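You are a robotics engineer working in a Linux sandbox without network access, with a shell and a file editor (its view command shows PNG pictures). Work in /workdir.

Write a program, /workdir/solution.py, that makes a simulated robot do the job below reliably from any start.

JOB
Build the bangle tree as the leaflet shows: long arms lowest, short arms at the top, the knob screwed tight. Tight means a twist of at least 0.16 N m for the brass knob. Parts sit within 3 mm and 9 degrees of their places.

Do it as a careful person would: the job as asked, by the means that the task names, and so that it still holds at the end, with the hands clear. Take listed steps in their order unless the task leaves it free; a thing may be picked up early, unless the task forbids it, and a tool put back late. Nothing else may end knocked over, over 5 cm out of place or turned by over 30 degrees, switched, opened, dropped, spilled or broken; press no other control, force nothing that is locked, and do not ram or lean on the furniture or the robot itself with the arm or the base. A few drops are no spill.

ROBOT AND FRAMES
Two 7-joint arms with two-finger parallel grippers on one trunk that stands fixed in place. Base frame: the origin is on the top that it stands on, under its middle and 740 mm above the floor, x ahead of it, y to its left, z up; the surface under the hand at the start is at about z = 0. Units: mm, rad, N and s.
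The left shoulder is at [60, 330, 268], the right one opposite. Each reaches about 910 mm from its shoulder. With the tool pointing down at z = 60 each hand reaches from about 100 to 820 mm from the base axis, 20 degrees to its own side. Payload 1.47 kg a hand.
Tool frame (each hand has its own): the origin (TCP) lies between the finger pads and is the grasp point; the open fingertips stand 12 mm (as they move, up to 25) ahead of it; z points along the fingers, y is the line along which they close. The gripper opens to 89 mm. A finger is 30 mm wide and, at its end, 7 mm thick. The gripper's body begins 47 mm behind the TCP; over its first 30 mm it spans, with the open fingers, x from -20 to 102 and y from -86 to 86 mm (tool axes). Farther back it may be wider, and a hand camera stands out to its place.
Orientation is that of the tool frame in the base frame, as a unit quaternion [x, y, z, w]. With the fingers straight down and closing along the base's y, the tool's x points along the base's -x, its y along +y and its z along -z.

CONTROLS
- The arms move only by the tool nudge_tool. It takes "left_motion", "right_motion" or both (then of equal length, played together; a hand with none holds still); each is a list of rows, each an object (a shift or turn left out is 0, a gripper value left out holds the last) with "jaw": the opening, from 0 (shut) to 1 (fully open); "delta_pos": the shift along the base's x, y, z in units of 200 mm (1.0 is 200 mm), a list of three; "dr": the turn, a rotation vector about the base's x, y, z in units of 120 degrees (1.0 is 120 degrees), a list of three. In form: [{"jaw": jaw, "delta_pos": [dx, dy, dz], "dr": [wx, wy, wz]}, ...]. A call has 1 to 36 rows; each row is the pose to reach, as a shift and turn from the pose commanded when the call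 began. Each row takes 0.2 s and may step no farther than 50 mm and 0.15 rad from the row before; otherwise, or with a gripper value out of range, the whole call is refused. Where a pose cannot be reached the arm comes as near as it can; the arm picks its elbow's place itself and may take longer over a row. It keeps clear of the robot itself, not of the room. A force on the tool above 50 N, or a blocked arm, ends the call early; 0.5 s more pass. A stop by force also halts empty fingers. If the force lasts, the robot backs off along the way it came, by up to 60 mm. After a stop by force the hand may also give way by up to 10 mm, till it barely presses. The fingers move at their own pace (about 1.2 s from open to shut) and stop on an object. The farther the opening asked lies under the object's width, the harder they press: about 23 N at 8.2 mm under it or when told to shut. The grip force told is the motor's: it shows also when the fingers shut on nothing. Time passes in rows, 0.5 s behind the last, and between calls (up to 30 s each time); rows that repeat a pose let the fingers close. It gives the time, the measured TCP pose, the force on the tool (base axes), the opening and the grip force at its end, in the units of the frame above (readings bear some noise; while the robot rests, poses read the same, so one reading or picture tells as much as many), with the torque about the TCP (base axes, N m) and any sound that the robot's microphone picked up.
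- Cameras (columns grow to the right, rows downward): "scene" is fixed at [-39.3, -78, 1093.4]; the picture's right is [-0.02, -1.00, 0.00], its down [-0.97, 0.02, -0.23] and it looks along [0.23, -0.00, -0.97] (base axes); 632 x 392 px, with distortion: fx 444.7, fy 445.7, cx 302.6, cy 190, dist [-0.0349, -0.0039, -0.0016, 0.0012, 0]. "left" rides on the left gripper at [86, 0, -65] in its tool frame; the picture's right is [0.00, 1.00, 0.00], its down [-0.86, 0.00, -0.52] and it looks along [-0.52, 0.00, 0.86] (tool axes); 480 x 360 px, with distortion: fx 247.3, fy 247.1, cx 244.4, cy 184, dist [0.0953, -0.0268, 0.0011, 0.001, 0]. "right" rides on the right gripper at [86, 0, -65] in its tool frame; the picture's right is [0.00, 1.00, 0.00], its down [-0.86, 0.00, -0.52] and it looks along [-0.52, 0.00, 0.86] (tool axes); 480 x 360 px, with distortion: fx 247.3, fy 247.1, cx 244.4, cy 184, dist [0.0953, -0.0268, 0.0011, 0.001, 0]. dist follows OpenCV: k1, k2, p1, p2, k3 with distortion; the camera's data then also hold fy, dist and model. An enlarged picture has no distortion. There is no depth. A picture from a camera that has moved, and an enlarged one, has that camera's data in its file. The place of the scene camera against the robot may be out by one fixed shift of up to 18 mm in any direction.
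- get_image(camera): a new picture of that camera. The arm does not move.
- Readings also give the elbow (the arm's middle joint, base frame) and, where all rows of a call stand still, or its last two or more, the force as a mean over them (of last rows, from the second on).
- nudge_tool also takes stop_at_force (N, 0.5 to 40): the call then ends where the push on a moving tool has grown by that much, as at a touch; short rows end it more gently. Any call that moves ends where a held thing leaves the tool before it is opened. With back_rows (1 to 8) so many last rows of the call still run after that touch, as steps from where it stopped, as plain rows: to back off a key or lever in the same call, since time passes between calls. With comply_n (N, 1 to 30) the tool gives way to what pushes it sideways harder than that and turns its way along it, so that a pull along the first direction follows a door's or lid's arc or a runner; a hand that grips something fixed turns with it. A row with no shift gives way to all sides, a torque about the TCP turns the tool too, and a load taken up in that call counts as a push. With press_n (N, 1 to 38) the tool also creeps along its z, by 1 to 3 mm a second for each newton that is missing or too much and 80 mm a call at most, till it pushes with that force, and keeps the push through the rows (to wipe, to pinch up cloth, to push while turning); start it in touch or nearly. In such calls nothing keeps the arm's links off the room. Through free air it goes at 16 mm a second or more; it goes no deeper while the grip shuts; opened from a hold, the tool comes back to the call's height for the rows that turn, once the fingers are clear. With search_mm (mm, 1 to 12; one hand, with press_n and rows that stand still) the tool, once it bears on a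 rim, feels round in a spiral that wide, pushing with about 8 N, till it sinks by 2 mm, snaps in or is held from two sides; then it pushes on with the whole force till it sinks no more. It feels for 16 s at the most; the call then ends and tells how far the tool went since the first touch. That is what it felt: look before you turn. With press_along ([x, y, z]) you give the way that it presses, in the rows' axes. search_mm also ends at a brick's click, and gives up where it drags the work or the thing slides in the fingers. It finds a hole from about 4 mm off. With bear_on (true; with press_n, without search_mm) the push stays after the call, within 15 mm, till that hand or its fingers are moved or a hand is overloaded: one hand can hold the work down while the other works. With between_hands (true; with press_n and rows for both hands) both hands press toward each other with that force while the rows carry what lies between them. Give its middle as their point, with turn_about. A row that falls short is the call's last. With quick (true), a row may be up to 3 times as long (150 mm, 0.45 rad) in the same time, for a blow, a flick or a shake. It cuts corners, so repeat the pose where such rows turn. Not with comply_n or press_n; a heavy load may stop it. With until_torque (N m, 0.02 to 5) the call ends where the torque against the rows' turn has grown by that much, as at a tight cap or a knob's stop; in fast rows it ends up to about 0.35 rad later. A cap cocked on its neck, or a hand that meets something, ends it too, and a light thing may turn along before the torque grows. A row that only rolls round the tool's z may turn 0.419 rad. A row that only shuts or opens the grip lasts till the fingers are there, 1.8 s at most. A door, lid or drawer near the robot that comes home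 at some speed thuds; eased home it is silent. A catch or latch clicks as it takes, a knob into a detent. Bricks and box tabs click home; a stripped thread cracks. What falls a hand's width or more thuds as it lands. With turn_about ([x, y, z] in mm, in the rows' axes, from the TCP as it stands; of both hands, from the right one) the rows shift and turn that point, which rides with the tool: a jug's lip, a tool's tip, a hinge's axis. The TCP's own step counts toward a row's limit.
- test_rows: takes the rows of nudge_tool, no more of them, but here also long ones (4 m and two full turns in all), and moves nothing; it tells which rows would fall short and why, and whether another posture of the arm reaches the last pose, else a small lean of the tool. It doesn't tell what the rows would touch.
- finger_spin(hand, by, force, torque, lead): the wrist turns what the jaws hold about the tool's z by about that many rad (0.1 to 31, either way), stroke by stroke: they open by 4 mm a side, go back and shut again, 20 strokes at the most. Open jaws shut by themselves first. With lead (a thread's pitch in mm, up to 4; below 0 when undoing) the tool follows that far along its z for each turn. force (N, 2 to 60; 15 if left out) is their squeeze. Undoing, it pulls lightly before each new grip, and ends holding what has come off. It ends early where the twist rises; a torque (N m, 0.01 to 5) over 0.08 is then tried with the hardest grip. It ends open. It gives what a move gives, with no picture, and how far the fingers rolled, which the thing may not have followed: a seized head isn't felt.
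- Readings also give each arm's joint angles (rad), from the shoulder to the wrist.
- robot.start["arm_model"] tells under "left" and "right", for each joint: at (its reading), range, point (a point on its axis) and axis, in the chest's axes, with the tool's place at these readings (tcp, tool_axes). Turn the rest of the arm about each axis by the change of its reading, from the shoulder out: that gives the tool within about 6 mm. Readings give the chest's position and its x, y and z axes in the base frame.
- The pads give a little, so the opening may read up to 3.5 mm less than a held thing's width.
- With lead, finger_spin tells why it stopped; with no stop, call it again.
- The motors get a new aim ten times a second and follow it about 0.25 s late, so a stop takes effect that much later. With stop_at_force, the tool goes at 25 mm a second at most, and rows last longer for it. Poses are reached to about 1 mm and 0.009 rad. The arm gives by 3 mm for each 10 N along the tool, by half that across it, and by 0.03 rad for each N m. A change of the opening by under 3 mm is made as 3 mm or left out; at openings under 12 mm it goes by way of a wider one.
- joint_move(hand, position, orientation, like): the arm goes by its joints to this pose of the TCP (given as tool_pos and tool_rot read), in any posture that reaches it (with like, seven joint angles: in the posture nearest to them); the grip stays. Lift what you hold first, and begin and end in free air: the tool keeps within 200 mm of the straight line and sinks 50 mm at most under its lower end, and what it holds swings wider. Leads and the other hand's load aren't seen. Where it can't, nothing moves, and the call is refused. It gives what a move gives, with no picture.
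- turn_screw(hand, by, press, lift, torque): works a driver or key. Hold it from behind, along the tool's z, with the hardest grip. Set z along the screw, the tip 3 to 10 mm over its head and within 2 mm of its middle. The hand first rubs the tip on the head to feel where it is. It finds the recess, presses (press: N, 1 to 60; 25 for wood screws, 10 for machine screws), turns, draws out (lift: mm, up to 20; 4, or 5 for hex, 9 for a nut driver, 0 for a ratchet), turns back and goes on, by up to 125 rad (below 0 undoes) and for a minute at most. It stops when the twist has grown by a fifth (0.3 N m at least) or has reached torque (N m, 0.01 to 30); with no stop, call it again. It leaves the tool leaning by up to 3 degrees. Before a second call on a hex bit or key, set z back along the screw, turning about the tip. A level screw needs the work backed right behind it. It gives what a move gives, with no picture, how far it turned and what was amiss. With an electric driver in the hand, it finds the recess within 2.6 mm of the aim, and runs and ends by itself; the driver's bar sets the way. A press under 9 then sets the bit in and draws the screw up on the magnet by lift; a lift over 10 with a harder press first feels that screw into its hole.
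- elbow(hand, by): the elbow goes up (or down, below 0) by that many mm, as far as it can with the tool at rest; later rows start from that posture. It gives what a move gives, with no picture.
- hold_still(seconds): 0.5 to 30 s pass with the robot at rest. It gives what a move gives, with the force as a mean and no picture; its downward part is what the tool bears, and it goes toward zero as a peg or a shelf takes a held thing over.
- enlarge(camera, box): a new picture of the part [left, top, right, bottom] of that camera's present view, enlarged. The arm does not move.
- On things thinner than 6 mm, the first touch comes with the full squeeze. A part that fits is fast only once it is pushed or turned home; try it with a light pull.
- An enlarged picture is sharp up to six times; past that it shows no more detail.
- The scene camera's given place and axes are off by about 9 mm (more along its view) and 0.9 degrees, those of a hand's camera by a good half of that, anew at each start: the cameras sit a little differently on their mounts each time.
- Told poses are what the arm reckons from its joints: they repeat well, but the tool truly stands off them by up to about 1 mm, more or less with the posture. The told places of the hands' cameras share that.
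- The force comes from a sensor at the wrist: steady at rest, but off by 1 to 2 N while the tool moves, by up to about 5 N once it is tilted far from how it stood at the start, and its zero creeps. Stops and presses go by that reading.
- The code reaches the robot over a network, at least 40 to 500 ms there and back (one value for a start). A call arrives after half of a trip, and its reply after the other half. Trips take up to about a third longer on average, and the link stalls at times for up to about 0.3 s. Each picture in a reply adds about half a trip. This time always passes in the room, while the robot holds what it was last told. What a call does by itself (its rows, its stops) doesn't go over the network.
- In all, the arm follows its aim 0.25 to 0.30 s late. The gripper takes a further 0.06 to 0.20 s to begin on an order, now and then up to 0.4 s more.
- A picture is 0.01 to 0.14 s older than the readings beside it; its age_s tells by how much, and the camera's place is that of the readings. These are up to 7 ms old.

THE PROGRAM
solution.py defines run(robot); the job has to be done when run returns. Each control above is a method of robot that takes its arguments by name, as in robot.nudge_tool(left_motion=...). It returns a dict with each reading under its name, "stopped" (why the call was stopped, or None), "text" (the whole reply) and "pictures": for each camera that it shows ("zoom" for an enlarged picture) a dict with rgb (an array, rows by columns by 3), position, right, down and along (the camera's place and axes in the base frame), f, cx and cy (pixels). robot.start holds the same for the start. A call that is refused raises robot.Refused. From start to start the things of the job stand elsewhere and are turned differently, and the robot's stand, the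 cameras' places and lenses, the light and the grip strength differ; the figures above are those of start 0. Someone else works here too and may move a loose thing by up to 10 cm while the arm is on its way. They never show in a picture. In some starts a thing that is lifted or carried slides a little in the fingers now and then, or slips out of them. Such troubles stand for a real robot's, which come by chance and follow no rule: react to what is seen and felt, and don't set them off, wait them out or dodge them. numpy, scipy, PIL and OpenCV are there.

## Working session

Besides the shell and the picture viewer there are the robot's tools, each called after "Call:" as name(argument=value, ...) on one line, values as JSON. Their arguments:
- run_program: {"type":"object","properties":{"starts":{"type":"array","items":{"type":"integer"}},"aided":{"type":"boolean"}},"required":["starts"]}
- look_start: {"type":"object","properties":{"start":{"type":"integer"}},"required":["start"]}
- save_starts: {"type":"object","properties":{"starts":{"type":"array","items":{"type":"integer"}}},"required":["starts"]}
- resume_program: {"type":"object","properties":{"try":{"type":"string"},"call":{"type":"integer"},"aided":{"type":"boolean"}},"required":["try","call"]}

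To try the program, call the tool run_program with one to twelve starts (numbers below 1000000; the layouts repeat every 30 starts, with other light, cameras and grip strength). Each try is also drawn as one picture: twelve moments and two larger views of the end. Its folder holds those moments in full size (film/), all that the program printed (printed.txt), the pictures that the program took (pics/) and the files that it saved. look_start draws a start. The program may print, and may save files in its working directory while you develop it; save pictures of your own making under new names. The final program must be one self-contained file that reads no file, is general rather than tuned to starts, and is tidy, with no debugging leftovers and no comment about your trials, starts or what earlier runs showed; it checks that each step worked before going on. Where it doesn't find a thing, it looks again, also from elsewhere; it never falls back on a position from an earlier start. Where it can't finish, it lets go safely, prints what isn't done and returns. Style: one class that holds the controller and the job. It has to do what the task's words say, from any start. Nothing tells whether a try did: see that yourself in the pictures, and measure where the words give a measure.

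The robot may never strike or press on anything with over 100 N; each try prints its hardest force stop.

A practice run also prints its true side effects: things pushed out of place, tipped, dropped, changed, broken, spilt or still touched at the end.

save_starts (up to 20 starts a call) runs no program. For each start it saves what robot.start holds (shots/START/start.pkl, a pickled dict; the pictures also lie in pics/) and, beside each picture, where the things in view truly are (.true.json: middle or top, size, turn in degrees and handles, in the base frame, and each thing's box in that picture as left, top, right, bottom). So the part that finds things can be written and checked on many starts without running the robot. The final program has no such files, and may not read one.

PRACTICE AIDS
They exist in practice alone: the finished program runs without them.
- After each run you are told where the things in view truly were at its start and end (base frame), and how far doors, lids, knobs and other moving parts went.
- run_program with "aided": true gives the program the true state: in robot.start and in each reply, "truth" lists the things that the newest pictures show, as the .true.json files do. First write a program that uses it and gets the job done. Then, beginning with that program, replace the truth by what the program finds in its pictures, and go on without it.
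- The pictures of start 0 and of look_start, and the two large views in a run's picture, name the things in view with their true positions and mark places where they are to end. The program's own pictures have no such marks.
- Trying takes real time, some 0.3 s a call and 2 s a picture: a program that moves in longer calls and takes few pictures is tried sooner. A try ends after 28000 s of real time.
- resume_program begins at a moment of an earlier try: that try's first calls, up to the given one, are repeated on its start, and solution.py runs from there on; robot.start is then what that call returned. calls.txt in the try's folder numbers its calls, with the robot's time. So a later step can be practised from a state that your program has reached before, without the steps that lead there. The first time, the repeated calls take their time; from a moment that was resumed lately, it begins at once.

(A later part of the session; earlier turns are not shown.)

```bash
cd /workdir && sed -n 451,900p dev/src/g_job.py
```

```text
                views.append(self.measure_load(carry(target, focus)))
        found = fit(views, model, target, (1, 1, 0.5, 0.001, 0.001, 0.01), blockers)
        if found.share < 0.5:
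            raise RuntimeError("the tree isn't where it was")
        return found.frame @ inv(target) @ self.placed(part) @ inv(part.grip)

    def check_seat(self, view, part):
        """Whether the picture shows the part in its place on the tree; notes how a hub is turned."""
        about, frame, blockers = KINDS[part.kind], self.placed(part), self.tree_blockers(part)
        guesses = [frame]
        if about.length:
            rim = pose((29 - SLOT_RADIUS - about.length / 2, 0, 0))
            guesses = [frame @ rim @ pose(pitch=droop) @ inv(rim) for droop in range(8)]
        guess, _ = search(view, about.shape, guesses, 1, blockers)
        seen = fit([view], about.shape, guess, (1, 1, 1, 0.01, 0.02, 0.05), blockers)
        if "hub" in part.kind and seen.share > 0.5:
            part.seat = pose(part.seat[:3, 3], heading((inv(self.foot.frame) @ seen.frame)[:, 0]))
        inner_end = (-about.length / 2, 0, 0)
        return seen.share > 0.5 and norm(carry(frame, inner_end) - carry(seen.frame, inner_end)) < 2.8

    def inspect_tree(self, slant):
        """Looks at the tree from aside, and notes where it stands. True if the newest part is in its place."""
        foot, model, newest = self.foot, self.foot_model(), self.built[-1]
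        across = self.placed(newest)[:3, 0] if KINDS[newest.kind].length else None
        self.look_down_on(carry(foot.frame, (60 + newest.seat[2, 3] / 2) * UP), 230, slant, across)
        view = self.look(carry(foot.frame, np.r_[drum(80, 0, 16), drum(115, 60, 90), ring(75, POST_TOP + 17)]))
        frame, _ = search(view, model, [foot.frame], 12)
        seen = fit([view], model, frame, (3, 3, 0.7, 0.001, 0.001, 0.002))
        if seen.share < 0.5:
            return False
        foot.frame = pose((*seen.frame[:2, 3], 0), heading(foot.frame[:, 0]))
        view.frame = shifted(view.frame, -seen.frame[2, 3] * UP)
        if KINDS[newest.kind].length:
            self.check_seat(view, self.hub())
        return self.check_seat(view, newest)

    # -------------------------------------------------------------- planning

    def penalty(self, hand, tool):
        near = [(bad, cost) for other, bad, cost in self.shunned if other == hand and norm(tool[:2, 3] - bad[:2, 3]) < 15]
        return sum(cost for bad, cost in near if gap(tool, bad)[1] < 0.2)

    def effort(self, hand, tool):
        return strain(hand, tool) + self.penalty(hand, tool)

    def rate(self, frames, choices, opening, maps):
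        """The cost of the tool's pose with the fingers open that far, by the part's frame, the grasp and the hand."""
        points, known = tool_skin(round(opening)), {}

        def costs(tool):
            key = (tool.round(2) + 0.0).tobytes()
            if key not in known:
                efforts = [self.effort(hand, tool) for hand in BASES]
                margin = min(efforts) < 100 and clearance(maps, carry(tool, points))
                known[key] = [effort + CROWDING[effort < 100 and margin and min(margin, clearance(maps, forearm_skin(hand, tool)))]
                              for hand, effort in zip(BASES, efforts)]
            return known[key]

        return np.array([[costs(frame @ grasp) for grasp in choices] for frame in frames]).reshape(-1, len(choices), len(BASES))

    def taking_costs(self, frames, ways, maps):
        return ways.costs + self.rate(frames, ways.taking, ways.width + GRASP_ROOM, maps)

    def plans(self, part, goals, purpose, extra=0.0):
        """Ways to bring the part to one of the goals, which may have extra costs."""
        ways, maps, hands = grasps(part.kind, purpose), self.obstacles(part), list(BASES)
        costs = self.taking_costs([part.frame], ways, maps)[0] + [1.5 * (hand != self.hand) for hand in hands]
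        best = np.argsort(costs.min(1))[:None if purpose == "fit" else 30]
        costs = costs[best] + self.rate(goals, ways.holding[best], ways.width + RELEASE_ROOM, maps) + np.reshape(extra, (-1, 1, 1))
        return [Record(cost=costs[goal, way, hand], part=part, goal=goals[goal], taking=ways.taking[best[way]],
                       holding=ways.holding[best[way]], width=ways.width, hand=hands[hand], purpose=purpose)
                for goal, way, hand in np.argwhere(costs < 100)]

    def spots(self, part):
        """Poses on the bare table, clear of everything and of the tree to come, where the part could be put down."""
        free = self.table & (self.heights(part) == 0) & (self.reserved == 0)
        margins = CELL * cv2.distanceTransform(free.astype(np.uint8), cv2.DIST_L2, 5)
        places = [np.array(place, float) for place in product(range(120, 600, 20), range(-900, 700, 20))]
        places = [place for place in places if 220 < base_distance(place) < 600 and margins[cells(place)] > 28]
        step, chosen, result = 45 if KINDS[part.kind].length else 90, [], []
        for place in sorted(places, key=lambda place: norm(place - self.foot.frame[:2, 3]) - 4 * min(margins[cells(place)], 80)):
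            if len(chosen) < 25 and all(norm(place - other) > 65 for other in chosen):
                frames = [pose((*place, 0), heading(part.frame[:, 0]) + turn) for turn in range(0, 360, step)]
                frames = [frame for frame in frames if margins[cells(carry(frame, part_skin(part.kind)))].min() > 16]
                chosen, result = chosen + [place] * bool(frames), result + frames
        return result

    def detours(self, part, giving):
        """Ways to put the part down where it is easier to take, given the costs at the tree by grasp and hand."""
        spots, maps = self.spots(part), grown(np.maximum(self.heights(part), self.reserved))
        ways = DETOUR + np.array([gap(spot, part.frame)[0] + gap(spot, self.foot.frame)[0] for spot in spots]) / 600
        fitting = ways + (self.taking_costs(spots, grasps(upright(part.kind), "fit"), maps) + giving).min((1, 2))
        if not KINDS[part.kind].side:
            return self.plans(part, spots, "move", fitting)
        righting = ways + self.taking_costs(spots, grasps(part.kind, "right"), maps).min((1, 2))
        return self.plans(part, spots, "right", fitting) + self.plans(part, spots, "move", righting + fitting.min(initial=100) + 6)

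    def choose(self, plans, limit=100):
        """The best of the plans that the arms can carry out, or None. Poses out of reach are shunned."""
        tries = 0
        for plan in sorted(plans, key=lambda plan: plan.cost):
            take, give = plan.part.frame @ plan.taking, plan.goal @ plan.holding
            if plan.cost > limit or tries > 25:
                break
            if self.penalty(plan.hand, take) + self.penalty(plan.hand, give) >= 100:
                continue
            self.use(plan.hand)
            over, above = shifted(take, 100 * UP), shifted(give, max(POST_TOP + 20 - plan.goal[2, 3], 40) * UP)
            if self.in_reach([over, take, over, above, give]):
                self.planned = [(plan.hand, take), (plan.hand, give)]
                return plan
            self.shun(give if self.in_reach([over, take]) else take)
            tries += 1
        return None

    def choose_site(self):
        """Where to build: where the foot stands if a hand gets all round it there, else the nearest such place.

        A foot that is moved anyway is also turned, so that no slot of the lowest hub faces the arm's base.
        """
        here = self.foot.frame[:2, 3]
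        places = here + np.array(list(product(range(-300, 301, 10), repeat=2)), float)
        margins = CELL * cv2.distanceTransform((self.room == 0).astype(np.uint8), cv2.DIST_L2, 5)[cells(places)]
        radii = base_distance(places)
        lengths = norm(places - here, axis=1)
        costs = (np.maximum(0, 335 - radii) / 14) ** 2 + (np.maximum(0, radii - 480) / 30) ** 2 + (np.maximum(0, 175 - margins) / 16) ** 2
        costs += lengths / 60 + 6 * (lengths > 0) + 100 * (places[:, 0] < 200)
        for share in np.linspace(0.3, 1, 8):
            stops = here + share * (places - here)
            costs += 100 * (lengths > 0) * (cv2.erode((self.table & (self.room == 0)).astype(np.uint8), disc(40))[cells(stops)] == 0)
        for part in self.loose:
            along = np.clip((places - here) @ (part.frame[:2, 3] - here) / np.maximum(lengths, 1) ** 2, 0, 1)
            size = norm(KINDS[part.kind].shape.corners[:, :2], axis=1).max()
            costs += 1.5 * (norm(here + along[:, None] * (places - here) - part.frame[:2, 3], axis=1) < 90 + size)
        site, turn = places[costs.argmin()], heading(self.foot.frame[:, 0])
        if lengths[costs.argmin()] > 0:
            turn += wrap(heading(min((site - base for base in BASES.values()), key=norm)) + 45 - turn, 90)
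        return pose((*site, 0), turn)

    def in_the_way(self, part, way):
        """Whether the part lies on the foot's way or under the tree to come, or would be hard to take beside it."""
        points = carry(part.frame, part_skin(part.kind))
        if clearance(way, points) < 8 or part.kind != "dish" and clearance(grown(self.reserved), points) < 4:
            return True
        ways, maps = grasps(upright(part.kind), "fit"), [grown(np.maximum(self.heights(part), more)) for more in (0, self.reserved)]
        now, later = (self.taking_costs([part.frame], ways, heights).min() for heights in maps)
        return part.kind != "dish" and later > min(now, 100) + 2.5

    # -------------------------------------------------------------- handling

    def holding(self):
        return abs(self.opening() - self.load.width) < 4

    def take(self, plan):
        """Grips the part. False if it lies otherwise than planned for."""
        part, righting = plan.part, plan.purpose == "right"
        self.set_jaws(plan.width + GRASP_ROOM)
        self.travel(shifted(part.frame @ plan.taking, 55 * UP))
        if not self.measure(part):
            return False
        goal = levelled(part.frame) @ plan.taking
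        self.follow([shifted(goal, 35 * UP)])
        if not self.lower(shifted(goal, 3 * righting * UP), 6, 5):
            self.shun(goal)
            raise RuntimeError(f"the fingers met something at the {part.kind}")
        if righting:
            self.lower(shifted(goal, -2 * UP), 3, 1)
        self.set_jaws(0)
        self.forget(part)
        part.width = self.opening()
        if not -4.6 < part.width - plan.width < (10 if KINDS[part.kind].length and plan.purpose == "move" else 2.5):
            self.set_jaws(max(part.width, plan.width) + RELEASE_ROOM)
            raise RuntimeError(f"the fingers missed the {part.kind}")
        error = to_vector(inv(self.tool()) @ part.frame @ plan.taking)
        part.grip = from_vector(error * (1, 0, 1, 0, 1, 0)) @ inv(plan.holding)
        self.load = part
        if part is not self.foot:
            self.draw_out()
        if righting:
            part.kind = upright(part.kind)
        return True

    def draw_out(self):
        """Draws the held part out from under the tree's arms, if it lies there."""
        points = carry(self.load.frame, part_skin(self.load.kind))
        tree = stamp([piece for part in self.built[2:] for piece in pieces(part.kind, self.placed(part))])
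        if clearance(grown(tree), points) < 4:
            points = (points - self.foot.frame[:3, 3]) * (1, 1, 0)
            outward, raised = points.mean(0) / norm(points.mean(0)), shifted(self.aim(), 14 * UP)
            self.follow([raised], [shifted(raised, (TREE_RADIUS - (points @ outward).min()) * outward)])

    def release(self):
        self.set_jaws(max(self.load.width, KINDS[self.load.kind].width) + RELEASE_ROOM)
        self.load = None
        self.rise(30)

    def set_down(self, place, height=20.0):
        """Puts the held part on the table, feeling its way down from that height."""
        part = self.load
        goal = levelled(place) @ inv(part.grip)
        self.travel(shifted(goal, height * UP))
        if height <= 20 or self.lower(shifted(goal, 20 * UP), 4, 5):
            self.lower(shifted(goal, -2 * UP), 4, 2)
        if self.tool()[2, 3] > goal[2, 3] + 14:
            self.shun(goal)
            raise RuntimeError(f"the {part.kind} met something on the table")
        part.frame = levelled(self.tool() @ part.grip)
        self.loose.append(part)
        self.release()

    def put_back(self):
        """Puts the held part down where it came from, or else at a free spot; the tree may stand anywhere."""
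        part, maps, height = self.load, self.obstacles(), POST_TOP + 15
        places, grasp = [levelled(part.frame), *self.spots(part)], shifted(inv(part.grip), 6 * UP)
        costs = self.rate(places, [grasp], part.width + RELEASE_ROOM, maps)[:, 0, list(BASES).index(self.hand)]
        costs[0] += -2 if clearance(maps, carry(places[0], part_skin(part.kind))) else 100
        for index in np.argsort(costs)[:15]:
            if costs[index] < 90 and self.in_reach([shifted(places[index] @ grasp, height * UP), places[index] @ grasp]):
                return self.set_down(places[index], height)
        self.shunned = []
        self.park()
        raise RuntimeError(f"there is no place to put the {part.kind} down")

    def move_foot(self, site):
        """Carries the foot by its post, just clear of the table."""
        plan = self.choose(self.plans(self.foot, [site @ pose(yaw=turn) for turn in (0, -12, 12)], "move", (0, 1, 1)))
        if not plan:
            raise RuntimeError("no way was found to move the foot")
        if self.take(plan):
            try:
                self.follow([shifted(self.aim(), 10 * UP)], [shifted(plan.goal @ inv(self.foot.grip), 10 * UP)])
            finally:
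                self.lower(shifted(self.aim(), -13 * UP), 6, 1)
                self.foot.frame = levelled(self.tool() @ self.foot.grip)
                self.release()
            self.measure_foot()

    def prepare_site(self):
        """Clears the place where the tree is to stand and, if the foot has to be moved there, its way."""
        site = self.choose_site() if len(self.built) < 3 else self.foot.frame
        moving = bool(gap(site, self.foot.frame)[0] > 5)
        way = stamp([np.r_[carry(site, drum(76, 0, 50)), carry(self.foot.frame, drum(76, 0, 50))]] * moving)
        tree = [piece for kind, seat in [("foot", np.eye(4)), *TREE] for piece in pieces(kind, site @ seat)]
        self.reserved = np.maximum(way, stamp(tree + [carry(site, drum(118, 0, 90))] * moving))
        giving = [strain(hand, tool_pose((*site[:2, 3], 150), heading(site[:2, 3] - base))) for hand, base in BASES.items()]
        for _ in self.loose[:]:
            parts = [part for part in self.loose if self.in_the_way(part, grown(way))]
            plan = next(filter(None, (self.choose(self.detours(part, giving)) for part in parts)), None)
            if not plan:
                break
            if self.take(plan):
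                self.set_down(plan.goal)
        if moving:
            if any(clearance(grown(way), carry(part.frame, part_skin(part.kind))) < 4 for part in self.loose):
                raise RuntimeError("the foot's way can't be cleared")
            self.move_foot(site)
        self.site_ready = gap(site, self.foot.frame)[0] < 10

    def press_down(self, height, stride):
        """Goes down to that height, and after each touch gives way to what pushes sideways. True if it got there."""
        rest = self.force()
        for _ in range(3):
            if self.lower(shifted(self.aim(), (height - self.aim()[2, 3]) * UP), 3, stride):
                return True
            if not self.holding():
                break
            push = (self.force() - rest) * (1, 1, 0)
            self.play([shifted(self.aim(), 0.6 * push / max(norm(push), 1) + UP)])
            stride = min(stride, 2)
        return False

    def sink(self, level, depth):
        """Lowers the held part by about that depth, to where the tool is at that level. True if it gets there."""
        part, length = self.load, KINDS[self.load.kind].length
        bottom = THREAD_DEPTH * (part.kind == "knob")
        stages = [(depth - 20, 1.2), (4, 5)] if depth > 30 else [(bottom + 3, 1.2)]
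        if all(self.press_down(level + height, stride) for height, stride in stages):
            if self.lower(shifted(self.aim(), (-4.5 if length else -8) * UP), 4, 1) and not length:
                raise RuntimeError(f"nothing bears the {part.kind}")
        if self.holding() and self.tool()[2, 3] > level + bottom + (3 if length or bottom else 5):
            return False
        if self.holding() and length:
            self.measure_load()
            if carry(self.tool() @ part.grip, (-length / 2, 0, 0))[2] > part.seat[2, 3] + 6:
                raise RuntimeError(f"the {part.kind} has turned in the fingers")
            self.check_tree()
        return True

    def insert(self):
        """Lowers the held part over the post or into its slot; where it sticks, tries again a little to the side."""
        part, length = self.load, KINDS[self.load.kind].length
        depth = SLOT_DEPTH if length else POST_TOP - part.seat[2, 3]
        hover = depth + (22 if length else 14)
        seat = self.placed(part) @ inv(part.grip)
        self.travel(shifted(seat, max(hover, POST_TOP + 14 - part.seat[2, 3]) * UP))
        if length:
            self.check_tree()
            self.follow([shifted(seat, hover * UP)])
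        for probes in PROBES:
            seat = self.sight(hover)
            self.follow([shifted(seat, (hover - 4) * UP)])
            for along, across in probes:
                start = shifted(seat, along * np.cross(seat[:3, 1], UP) + across * seat[:3, 1])
                self.follow([shifted(start, (depth + 5) * UP)])
                self.follow([shifted(start, (depth + 1.5) * UP)])
                if self.sink(seat[2, 3], depth):
                    return
                self.rise(seat[2, 3] + depth + 5 - self.aim()[2, 3])
            self.rise(hover - depth - 5)
        raise RuntimeError(f"the {part.kind} doesn't go into its place")

    def screw_down(self):
        """Spins the knob down its thread. True once it is tight."""
        for _ in range(7):
            self.call("finger_spin", hand=self.hand, by=31, force=20, torque=KNOB_TORQUE, lead=1.0)
            self.aims[self.hand] = self.tool()
            if "torque asked" in (self.reply["stopped"] or ""):
                return True
        return False

    def take_back(self, part):
        """Grips a part that was let go on the tree, if it is still there."""
        goal = shifted(self.placed(part) @ inv(part.grip), UP)
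        self.set_jaws(part.width + RELEASE_ROOM)
        self.travel(shifted(goal, 30 * UP))
        self.lower(goal, 4, 4)
        self.set_jaws(0)
        self.load = part

    # -------------------------------------------------------------- the job

    def is_seated(self):
        """Whether the newest part is seen in its place, from one of several sides."""
        for slant in (39, 15, 28):
            if self.inspect_tree(slant):
                return True
            if slant == 15:
                self.find_foot()
        return False

    def add(self, kind, seat):
        """Does one step of the leaflet, or first moves its part to where that can be done."""
        parts = [part for part in self.loose if upright(part.kind) == kind]
        if not parts:
            raise RuntimeError(f"no {kind} is to be seen")
        seats = [seat @ pose(yaw=yaw) for yaw in range(0, 360, 90 if "hub" in kind else 15)]
        if KINDS[kind].length:
            seats = [self.hub().seat @ slot for slot in slots(kind)]
            seats = [seat for seat in seats if all(gap(seat, part.seat)[0] > 20 for part in self.built)]
        goals = [self.foot.frame @ seat for seat in seats]
        plans = [plan for part in parts if part.kind == kind for plan in self.plans(part, goals, "fit")]
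        plan = self.choose(plans, 7)
        if not plan:
            giving = self.rate(goals, grasps(kind, "fit").holding, KINDS[kind].width + RELEASE_ROOM, self.obstacles()).min(0)
            if kind == "long arm" and giving.min() >= 100:
                return self.move_foot(self.foot.frame @ pose(yaw=45))
            plan = self.choose(plans + [plan for part in parts for plan in self.detours(part, giving)])
        if not plan:
            self.shunned = []
            self.park()
            raise RuntimeError(f"no way was found to bring a {kind} to its place")
        if self.take(plan):
            if plan.purpose == "fit":
                self.fit_part(plan.part, inv(self.foot.frame) @ plan.goal)
            else:
                self.set_down(plan.goal)

    def fit_part(self, part, seat):
        """Puts the held part into its seat, screws it down if it is the knob, and checks the result."""
        part.seat = seat
        self.insert()
        self.tight = part.kind == "knob" and self.holding() and self.screw_down()
        self.release()
        self.built.append(part)
        if not self.is_seated():
            self.built.pop()
            if part.kind != "knob":
                self.take_back(part)
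            raise RuntimeError(f"the {part.kind} isn't in its place")
        self.tries = 0

    def empty_hand(self):
        self.climb(270)
        if self.load and self.holding():
            self.put_back()
        self.load = None
        self.set_jaws(14)

    def recover(self):
        """After a setback gets the hand free and empty, and looks at what has changed."""
        place = self.tool()[:3, 3]
        self.shunned += [(hand, tool, 1.5) for hand, tool in self.planned]
        self.planned = []
        self.empty_hand()
        if self.foot:
            self.find_foot()
            self.find_parts(place)

    def advance(self):
        if not self.foot:
            self.survey()
            if self.missing():
                self.find_parts(self.foot.frame[:3, 3])
        elif not self.site_ready:
            self.prepare_site()
        else:
            self.add(*TREE[len(self.built)])

    def build(self):
        troubled = False
        while len(self.built) < len(TREE) and self.tries < 14:
            self.tries += 1
            try:
                if troubled:
                    self.recover()
                troubled = False
                self.advance()
            except RuntimeError as setback:
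                print("Setback:", setback)
                troubled = True
        self.finish()

    def finish(self):
        """Lets go of what is held, clears the hands and tells what isn't done."""
        for step in (self.empty_hand, self.empty_hand, self.park):
            with suppress(RuntimeError):
                step()
        if len(self.built) < len(TREE):
            print("Not done; not on the tree:", ", ".join(kind for kind, _ in TREE[len(self.built):]))
        else:
            print("The tree is built and its knob is tight." if self.tight else "Not done: the knob isn't tight.")


def run(robot):
    TreeBuilder(robot).build()
```

```bash
cd /workdir && cat dev/wrap.py dev/lib.py dev/job_mix.py dev/mk.sh dev/s.sh dev/l.sh dev/v.py; ls dev runs | head -120
```

```text
# ======== practice wrapper
import gzip, pickle, time, traceback, os
np.set_printoptions(precision=2, suppress=True, linewidth=200)
LOG = open("log.txt", "w")
def log(*a):
    print(*a, file=LOG, flush=True)
_print = print
def print(*a, **k):
    if "file" not in k: log("PRINT", *a)
    _print(*a, **k)
def brief(T):
    e = Rotation.from_matrix(T[:3, :3]).as_euler("ZYX", degrees=True)
    return "[%.1f %.1f %.1f|%.1f %.1f %.1f]" % (*T[:3, 3], *e)
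def delta(a, b):
    v = to_vector(inv(a) @ b); return "(%.2f %.2f %.2f|%.2f %.2f %.2f)" % (*v[:3], *np.degrees(v[3:]))
def overlay(view, model, T, blockers):
    if not hasattr(view, "im"): view.im = np.ascontiguousarray(view.rgb[:, :, ::-1]).copy()
    P, N = visible_edges(view, model, T, blockers)
    if len(P) < 2: return
    uv, z = project(view, P); o, w = edge_offsets(view, P, N, 1.0)
    for u, oo, ww in zip(uv, o, w):
        c = (0, 255, 0) if ww > 0.2 and abs(oo) < max(1, 0.2 * view.f / z.mean()) else (0, 0, 255)
        cv2.circle(view.im, tuple(int(round(x * 16)) for x in u), 12, c, -1, cv2.LINE_AA, 4)
    cv2.imwrite("v%03d.jpg" % view.number, view.im)
_fit = fit
QUIET = [0]
def fit(views, model, frame, spread, blockers=(), width=1.5):
    r = _fit(views, model, frame, spread, blockers, width)
    if not QUIET[0]:
        name = [k for k in KINDS if KINDS[k].shape.points is model.points]
        log("      fit", [getattr(v, "number", -1) for v in views], name[:1], "share %.2f n %d" % (r.share, r.count), delta(frame, r.frame), brief(r.frame))
        for v in views:
            if hasattr(v, "number"): overlay(v, model, r.frame, blockers)
    return r
def _quiet(f):
    def g(*a, **k):
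        QUIET[0] += 1
        try: return f(*a, **k)
        finally: QUIET[0] -= 1
    return g
spot, calibrate, recognise = _quiet(spot), _quiet(calibrate), _quiet(recognise)
class Dev(TreeBuilder):
    shots = 0; calls = 0
    def call(self, control, **a):
        super().call(control, **a); r = self.reply; h = self.hand
        if control == "hold_still": return
        n = len(a.get(h + "_motion", []))
        extra = "|".join(l for l in r["text"].split("\n") if l and not l.startswith(("left_", "right_", "chest", "time_s", "left joints", "right joints"))).split("; the commanded pose")[0]
        log("    t%.1f" % r["time_s"], h[0], control[:5], n, brief(self.tool()), "F", np.round(r[h + "_contact_force"], 1), "o", r[h + "_opening"], "j3 %.1f j7 %.1f e %.0f" % (r[h + "_joint angles"][2], r[h + "_joint angles"][6], r[h + "_elbow"][2]), extra[:300])
    def play(self, poses, **o):
        ok = super().play(poses, **o)
        g = self.tool()[:3, 3] - poses[-1][:3, 3]
        if 0: log("        off", g, "%.2f deg" % np.degrees(gap(self.tool(), poses[-1])[1]))
        return ok
    def look(self, corners=None):
        v = super().look(corners); self.shots += 1; v.number = self.shots
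        self.kept.append({k: getattr(v, k) for k in ("rgb", "f", "centre", "frame", "hand", "blockers", "number")})
        return v
    kept = []
    def reaches(self, poses):
        ok = super().reaches(poses)
        if not ok: log("    not in reach", self.hand[0], len(poses), brief(poses[-1]), " ".join(self.robot.last["text"].split())[:330])
        return ok
    def choose(self, plans, *a):
        p = super().choose(plans, *a)
        if p: log("  plan", p.part.kind, p.hand, p.purpose, "cost %.1f" % p.cost, "take", brief(p.part.frame @ p.taking), "give", brief(p.goal @ p.holding))
        return p
    def choose_site(self):
        s = super().choose_site(); log("  site", brief(s), "from", brief(self.foot.frame)); return s
    def advance(self):
        save_state(self); log("STEP", len(self.built), TREE[len(self.built)][0] if self.site_ready else "-", "t", self.reply["time_s"], "call", self.robot.n); return super().advance()
    def survey(self):
        t = time.process_time(); super().survey()
        log("survey cpu %.0f" % (time.process_time() - t), {h: to_vector(m) * [1, 1, 1, 57.3, 57.3, 57.3] for h, m in self.mounts.items()})
        for p in (self.foot, *self.loose): log("  ", p.kind, brief(p.frame), "%.2f" % p.merit)
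        if self.missing(): print("missing", self.missing())
        pickle.dump(dict(room=self.room.astype(np.float16), table=self.table, parts=[(p.kind, p.frame) for p in (self.foot, *self.loose)], mounts=self.mounts, n=self.shots - 2), open("survey.pkl", "wb"))
class Proxy:
    def __init__(self, robot): self.r = robot; self.n = 0; self.wall = {}; self.start = robot.start; self.Refused = robot.Refused
    def __getattr__(self, name):
        def f(**k):
            t = time.time(); self.n += 1
            try:
                self.last = getattr(self.r, name)(**k); return self.last
            finally:
                w = self.wall.setdefault(name, [0, 0.0]); w[0] += 1; w[1] = round(w[1] + time.time() - t, 1)
        return f
def save_state(d):
    os.makedirs("states", exist_ok=True)
    S = {k: v for k, v in vars(d).items() if k not in ("robot", "kept", "insist")}
    S["room"] = d.room.astype(np.float16); S["reserved"] = d.reserved.astype(np.float16); S["lenses"] = {h: {**l, "rgb": np.zeros(l["rgb"].shape[:2] + (0,))} for h, l in d.lenses.items()}; S["reply"] = {k: v for k, v in d.reply.items() if k != "pictures"}
    pickle.dump(S, gzip.open("states/%d.pkl" % d.robot.n, "wb", 1))
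RESUME = None
def run(robot):
    robot = Proxy(robot)
    if RESUME:
        d = Dev.__new__(Dev); vars(d).update(pickle.load(gzip.open("/workdir/runs/%s/states/%d.pkl" % RESUME, "rb")))
        d.robot = robot; d.room = d.room.astype(np.float32); d.reserved = d.reserved.astype(np.float32); robot.n = RESUME[1]
    else:
        d = Dev(robot)
    t = time.time()
    try:
        JOB(d)
    except Exception:
        log(traceback.format_exc()[-700:]); print(traceback.format_exc().strip().split("\n")[-1][:200])
    pickle.dump(d.kept, open("views.pkl", "wb"))
    log("wall", round(time.time() - t), "cpu", round(time.process_time()), robot.wall)
def JOB(d):
    d.build()
import glob,pickle,json,sys,time
sys.path.insert(0,'/workdir/dev')
for _f in sorted(glob.glob('/workdir/dev/src/*.py')): exec(compile(open(_f).read(),_f,'exec'))
np.set_printoptions(precision=2,suppress=True,linewidth=170)
def camT(p):
    T=np.eye(4); M=np.c_[p['right'],p['down'],p['along']]; u,_,v=np.linalg.svd(M); T[:3,:3]=u@v; T[:3,3]=p['position']; return T
def mkview(p,X=np.eye(4)):
    return Record(rgb=p['rgb'],f=p['f'],centre=np.array([p['cx'],p['cy']]),frame=camT(p)@X,told=camT(p),fields={},blockers=[])
def toolT(p,q):
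    T=np.eye(4); T[:3,:3]=Rotation.from_quat(q).as_matrix(); T[:3,3]=p; return T
def draw(view,items,k=1,txt=None,blockers=()):
    im=cv2.resize(np.ascontiguousarray(view.rgb[:,:,::-1]),None,fx=k,fy=k,interpolation=cv2.INTER_CUBIC)
    for model,T in items:
        P,N=visible_edges(view,model,T,blockers)
        if not len(P): continue
        uv,z=project(view,P); o,w=edge_offsets(view,P,N,1.0)
        for u,oo,ww in zip(uv,o,w):
            c=(0,255,0) if ww>0.2 and abs(oo)<max(1,0.2*view.f/z.mean()) else (0,0,255)
            cv2.circle(im,tuple(int(round(((x+0.5)*k-0.5)*16)) for x in u),16,c,-1,cv2.LINE_AA,4)
    if txt: cv2.putText(im,txt,(4,16),0,0.5,(0,255,255),1,cv2.LINE_AA)
    return im
def tile(ims,cols,out):
    H=max(i.shape[0] for i in ims); W=max(i.shape[1] for i in ims); T=[]
    for i in ims:
        c=np.zeros((H,W,3),np.uint8); c[:i.shape[0],:i.shape[1]]=i; T.append(c)
    while len(T)%cols: T.append(np.zeros_like(T[0]))
    cv2.imwrite(out,np.vstack([np.hstack(T[i:i+cols]) for i in range(0,len(T),cols)]))
def loadviews(n,s,fix=True):
    run=f'/workdir/runs/{n:03d}_start{s}'; V={k['number']:Record(**k,fields={}) for k in pickle.load(open(run+'/views.pkl','rb'))}
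    S=pickle.load(open(run+'/survey.pkl','rb'))
    if fix:
        for i,v in V.items():
            if i<=S.get('n',9): v.frame=v.frame@S['mounts'][v.hand]
    return V,S
def offline(n,s):
    S=pickle.load(open(f'/workdir/runs/{n:03d}_start{s}/survey.pkl','rb'))
    b=TreeBuilder(Record(start={'pictures':{'left':None,'right':None}})); b.hand='right'
    b.room=S['room'].astype(np.float32); b.room[b.room==330]=0; b.room=np.maximum(b.room,stamp(ROBOT)); b.table=S['table']; P=[Record(kind=k,frame=f) for k,f in S['parts']]; b.foot=P[0]; b.loose=P[1:]
    return b
def showmap(H,table,parts):
    im=cv2.applyColorMap((np.sqrt(H/300).clip(0,1)*255).astype(np.uint8),cv2.COLORMAP_JET); im[H==0]=90; im[(table>0)&(H==0)]=255
    S=stamp([carry(p.frame,c) for p in parts for c in KINDS[p.kind].shape.pieces]); im[S>0]=(0,0,0)
    return np.ascontiguousarray(im[::-1,::-1][60:500,150:950])
import gzip
def loadstate(n,s,c):
    b=TreeBuilder.__new__(TreeBuilder); vars(b).update(pickle.load(gzip.open(f'/workdir/runs/{n:03d}_start{s}/states/{c}.pkl','rb')))
    b.room=b.room.astype(np.float32); b.reserved=b.reserved.astype(np.float32); return b
def br(T):
    e=Rotation.from_matrix(T[:3,:3]).as_euler('ZYX',degrees=True); return "[%.1f %.1f %.1f|%.1f %.1f %.1f]"%(*T[:3,3],*e)
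def JOB(d):
    x, y, z = d.robot.start["left_tool_pos"]
    near = lambda *p: norm(np.array([x, y, z]) - p) < 1.5
    if near(462.2, -21.3, 349.0) or near(430.3, 391.8, 292.0): return RIGHTING(d)
    if near(462.3, -17.8, 252.1): return PROBE(d)
    d.build()
def PROBE(d):
    d.use("left"); d.set_jaws(22); d.use("right"); d.set_jaws(18); d.park()
    d.travel(d.station(380, 10, 300, 0))
    def code(goal):
        back = shifted(goal, 90 * UP - 40 * goal[:3, 2])
        ok = TreeBuilder.in_reach.__get__(Record(hand=d.hand, aim=d.aim, reaches=lambda p: TreeBuilder.reaches(d, p)))([back, goal])
        t = " ".join(d.robot.last["text"].split())
        return "o" if ok else "+" if "another posture" in t else "."
    for yaw, leans in ((0, (20, 32, 45, 55)), (180, (-45, -66)), (20, (32, 45))):
        for lean in leans:
            for roll in (0, 15, 30):
                row = ""
                for x in (85, 95, 100, 105, 110, 120):
                    goal = pose((x, -254, 4 + 15 * abs(np.sin(np.radians(lean)))), roll=-roll) @ tool_pose((0, 0, 0), yaw, lean) @ pose(-24 * UP)
                    row += code(goal)
                log("yaw", yaw, "lean", lean, "roll", roll, row)
def RIGHTING(d):
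    def fallen(): return [p for p in d.loose if KINDS[p.kind].side]
    def attempt(f):
        try: f(); return True
        except RuntimeError as e:
            print("Setback:", e)
            try: d.recover()
            except RuntimeError as e: print("Setback:", e)
    attempt(d.advance)
    def pick(name): return min([p for p in d.loose if p.kind == name], key=lambda p: abs(base_distance(p.frame[:2, 3]) - 400))
    def rolled():
        part = pick("medium arm"); log("STEP rolled")
        plan = d.choose([p for p in d.plans(part, d.spots(part), "move") if abs(p.taking[2, 1]) > 0.45])
        if plan and d.take(plan):
            d.rise(30); d.look(); d.set_down(plan.goal); d.recover()
            print("rolled:", [(p.kind, int(gap(p.frame, plan.goal)[0])) for p in d.loose if gap(p.frame, plan.goal)[0] < 40])
    attempt(rolled)
    def topple(name, side):
        log("STEP topple", name)
        part = pick(name)
        plan = d.choose([p for p in d.plans(part, d.spots(part), "move") if p.taking[2, 2] < -0.99])
        if not plan or not d.take(plan): return
        d.set_down(plan.goal); d.set_jaws(0)
        yaw = tool_yaw(d.tool()) - heading(part.frame[:, 0]); L = KINDS[name].length
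        at = lambda y, z: part.frame @ tool_pose((L / 2 - 12, y * side, z + 24), yaw)
        d.follow([at(-18, 45)], [at(-18, 20)]); d.lower(at(20, 20), 8, 3); d.rise(40)
        d.forget(part); d.recover(); print("toppled:", [(p.kind, brief(p.frame)) for p in fallen()])
    def right():
        part = fallen()[0]; log("STEP right", part.kind)
        plan = d.choose(d.detours(part, 0))
        if not plan: raise RuntimeError("no plan")
        if d.take(plan):
            d.rise(30); d.look(); d.set_down(plan.goal); d.look(); d.recover()
            print(plan.purpose, "->", [(p.kind, int(gap(p.frame, plan.goal)[0])) for p in d.loose if gap(p.frame, plan.goal)[0] < 40])
    for name, side in (("long arm", 1), ("short arm", -1), ("medium arm", -1), ("short arm", 1)):
        attempt(lambda: topple(name, side))
        for _ in range(3):
            if fallen(): attempt(right)
#!/bin/bash
cd /workdir; cat dev/src/*.py > solution.py
if [ "$1" != final ]; then cat dev/wrap.py >> solution.py; [ -n "$1" ] && cat "$1" >> solution.py; fi
python3 -c "import ast;ast.parse(open('/workdir/solution.py').read())"
#!/bin/bash
# s.sh run start : one line per step
f=$(printf "/workdir/runs/%03d_start%s/log.txt" $1 $2)
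awk '/^STEP/{if(l)print l; l=$0; nr=0; sub(/^STEP /,"",l); sub(/ call /," c",l)} /^  plan/{s=$0; sub(/ take.*/,"",s); sub(/^  plan /,"",s); gsub(/cost /,"",s); l=l" |"s} /not in reach/{nr++; if(nr%5==1) l=l" ?"} /STOP|stopped in row/{l=l" s"} /^PRINT/{s=$0; sub(/PRINT (Setback: )?/,"",s); l=l" !!"s} END{print l}' $f | cut -c1-${W:-170}
#!/bin/bash
# l.sh run start [from-pattern] [lines]
f=$(printf "/workdir/runs/%03d_start%s/log.txt" $1 $2)
grep -v "^        off" $f | sed -n "/${3:-^STEP}/,\$p" | sed 's/ \+/ /g; s/stopped in row/STOP/; s/([a-z]* hand): the force on the tool changed.*//; s/-0\.0\b/0/g; s/\b0\.0\b/0/g; s/0\.00/0/g; s/nudge //' | cut -c1-${W:-175} | head -${4:-100}
import sys,cv2,glob,os,numpy as np
run=glob.glob(f'/workdir/runs/{int(sys.argv[1]):03d}_start'+(sys.argv[2]))[0]
import pickle
ims=[]; K=None
for a in sys.argv[3:]:
    raw=a.endswith('r'); n=int(a.rstrip('r')); im=None if raw or not os.path.exists(f"{run}/v{n:03d}.jpg") else cv2.imread(f'{run}/v{n:03d}.jpg')
    if im is None:
        K=K or {k['number']:k for k in pickle.load(open(run+'/views.pkl','rb'))}; im=np.ascontiguousarray(K[n]['rgb'][:,:,::-1])
    cv2.putText(im,a,(4,16),0,0.6,(0,255,255),2); ims.append(im)
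cols=3 if len(ims)>4 or len(ims)==3 else 2
cols=min(cols,len(ims))
while len(ims)%cols: ims.append(ims[0]*0)
cv2.imwrite('/workdir/pics/a.png',np.vstack([np.hstack(ims[i:i+cols]) for i in range(0,len(ims),cols)]))
dev:
armstat.py
ba.py
base.py
ed.py
g_job_v1.py
job_mix.py
job_probe.py
job_right.py
l.sh
lay.py
lib.py
mk.sh
mont.py
old_kinematics.py
p1.py
probe_head.py
rect.py
s.sh
seatstat.py
sim.py
src
src_024
t1.py
t10.py
t11.py
t12.py
t13.py
t14.py
t2.py
t3.py
t4.py
t5.py
t6.py
t7.py
t8.py
t9.py
tile.py
truth.py
v.py
wrap.py

runs:
002_start1
004_start0
005_start0
006_start0
007_start0
008_start0
009_start0
010_start0
010_start12
010_start19
010_start4
010_start7
010_start9
011_start0
012_start0
013_start0
014_start0
015_start0
016_start0
017_start0
018_start0
019_start0
020_start0
020_start2
021_start0
022_start13
022_start16
022_start3
022_start4
022_start8
022_start9
023_start0
023_start16
023_start2
023_start9
024_start13
024_start16
024_start2
024_start29
024_start3
024_start4
024_start8
024_start9
025_start29
025_start3
025_start9
026_start9
027_start1
027_start16
027_start18
027_start19
027_start2
027_start28
027_start29
027_start3
027_start4
027_start5
027_start6
027_start9
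```

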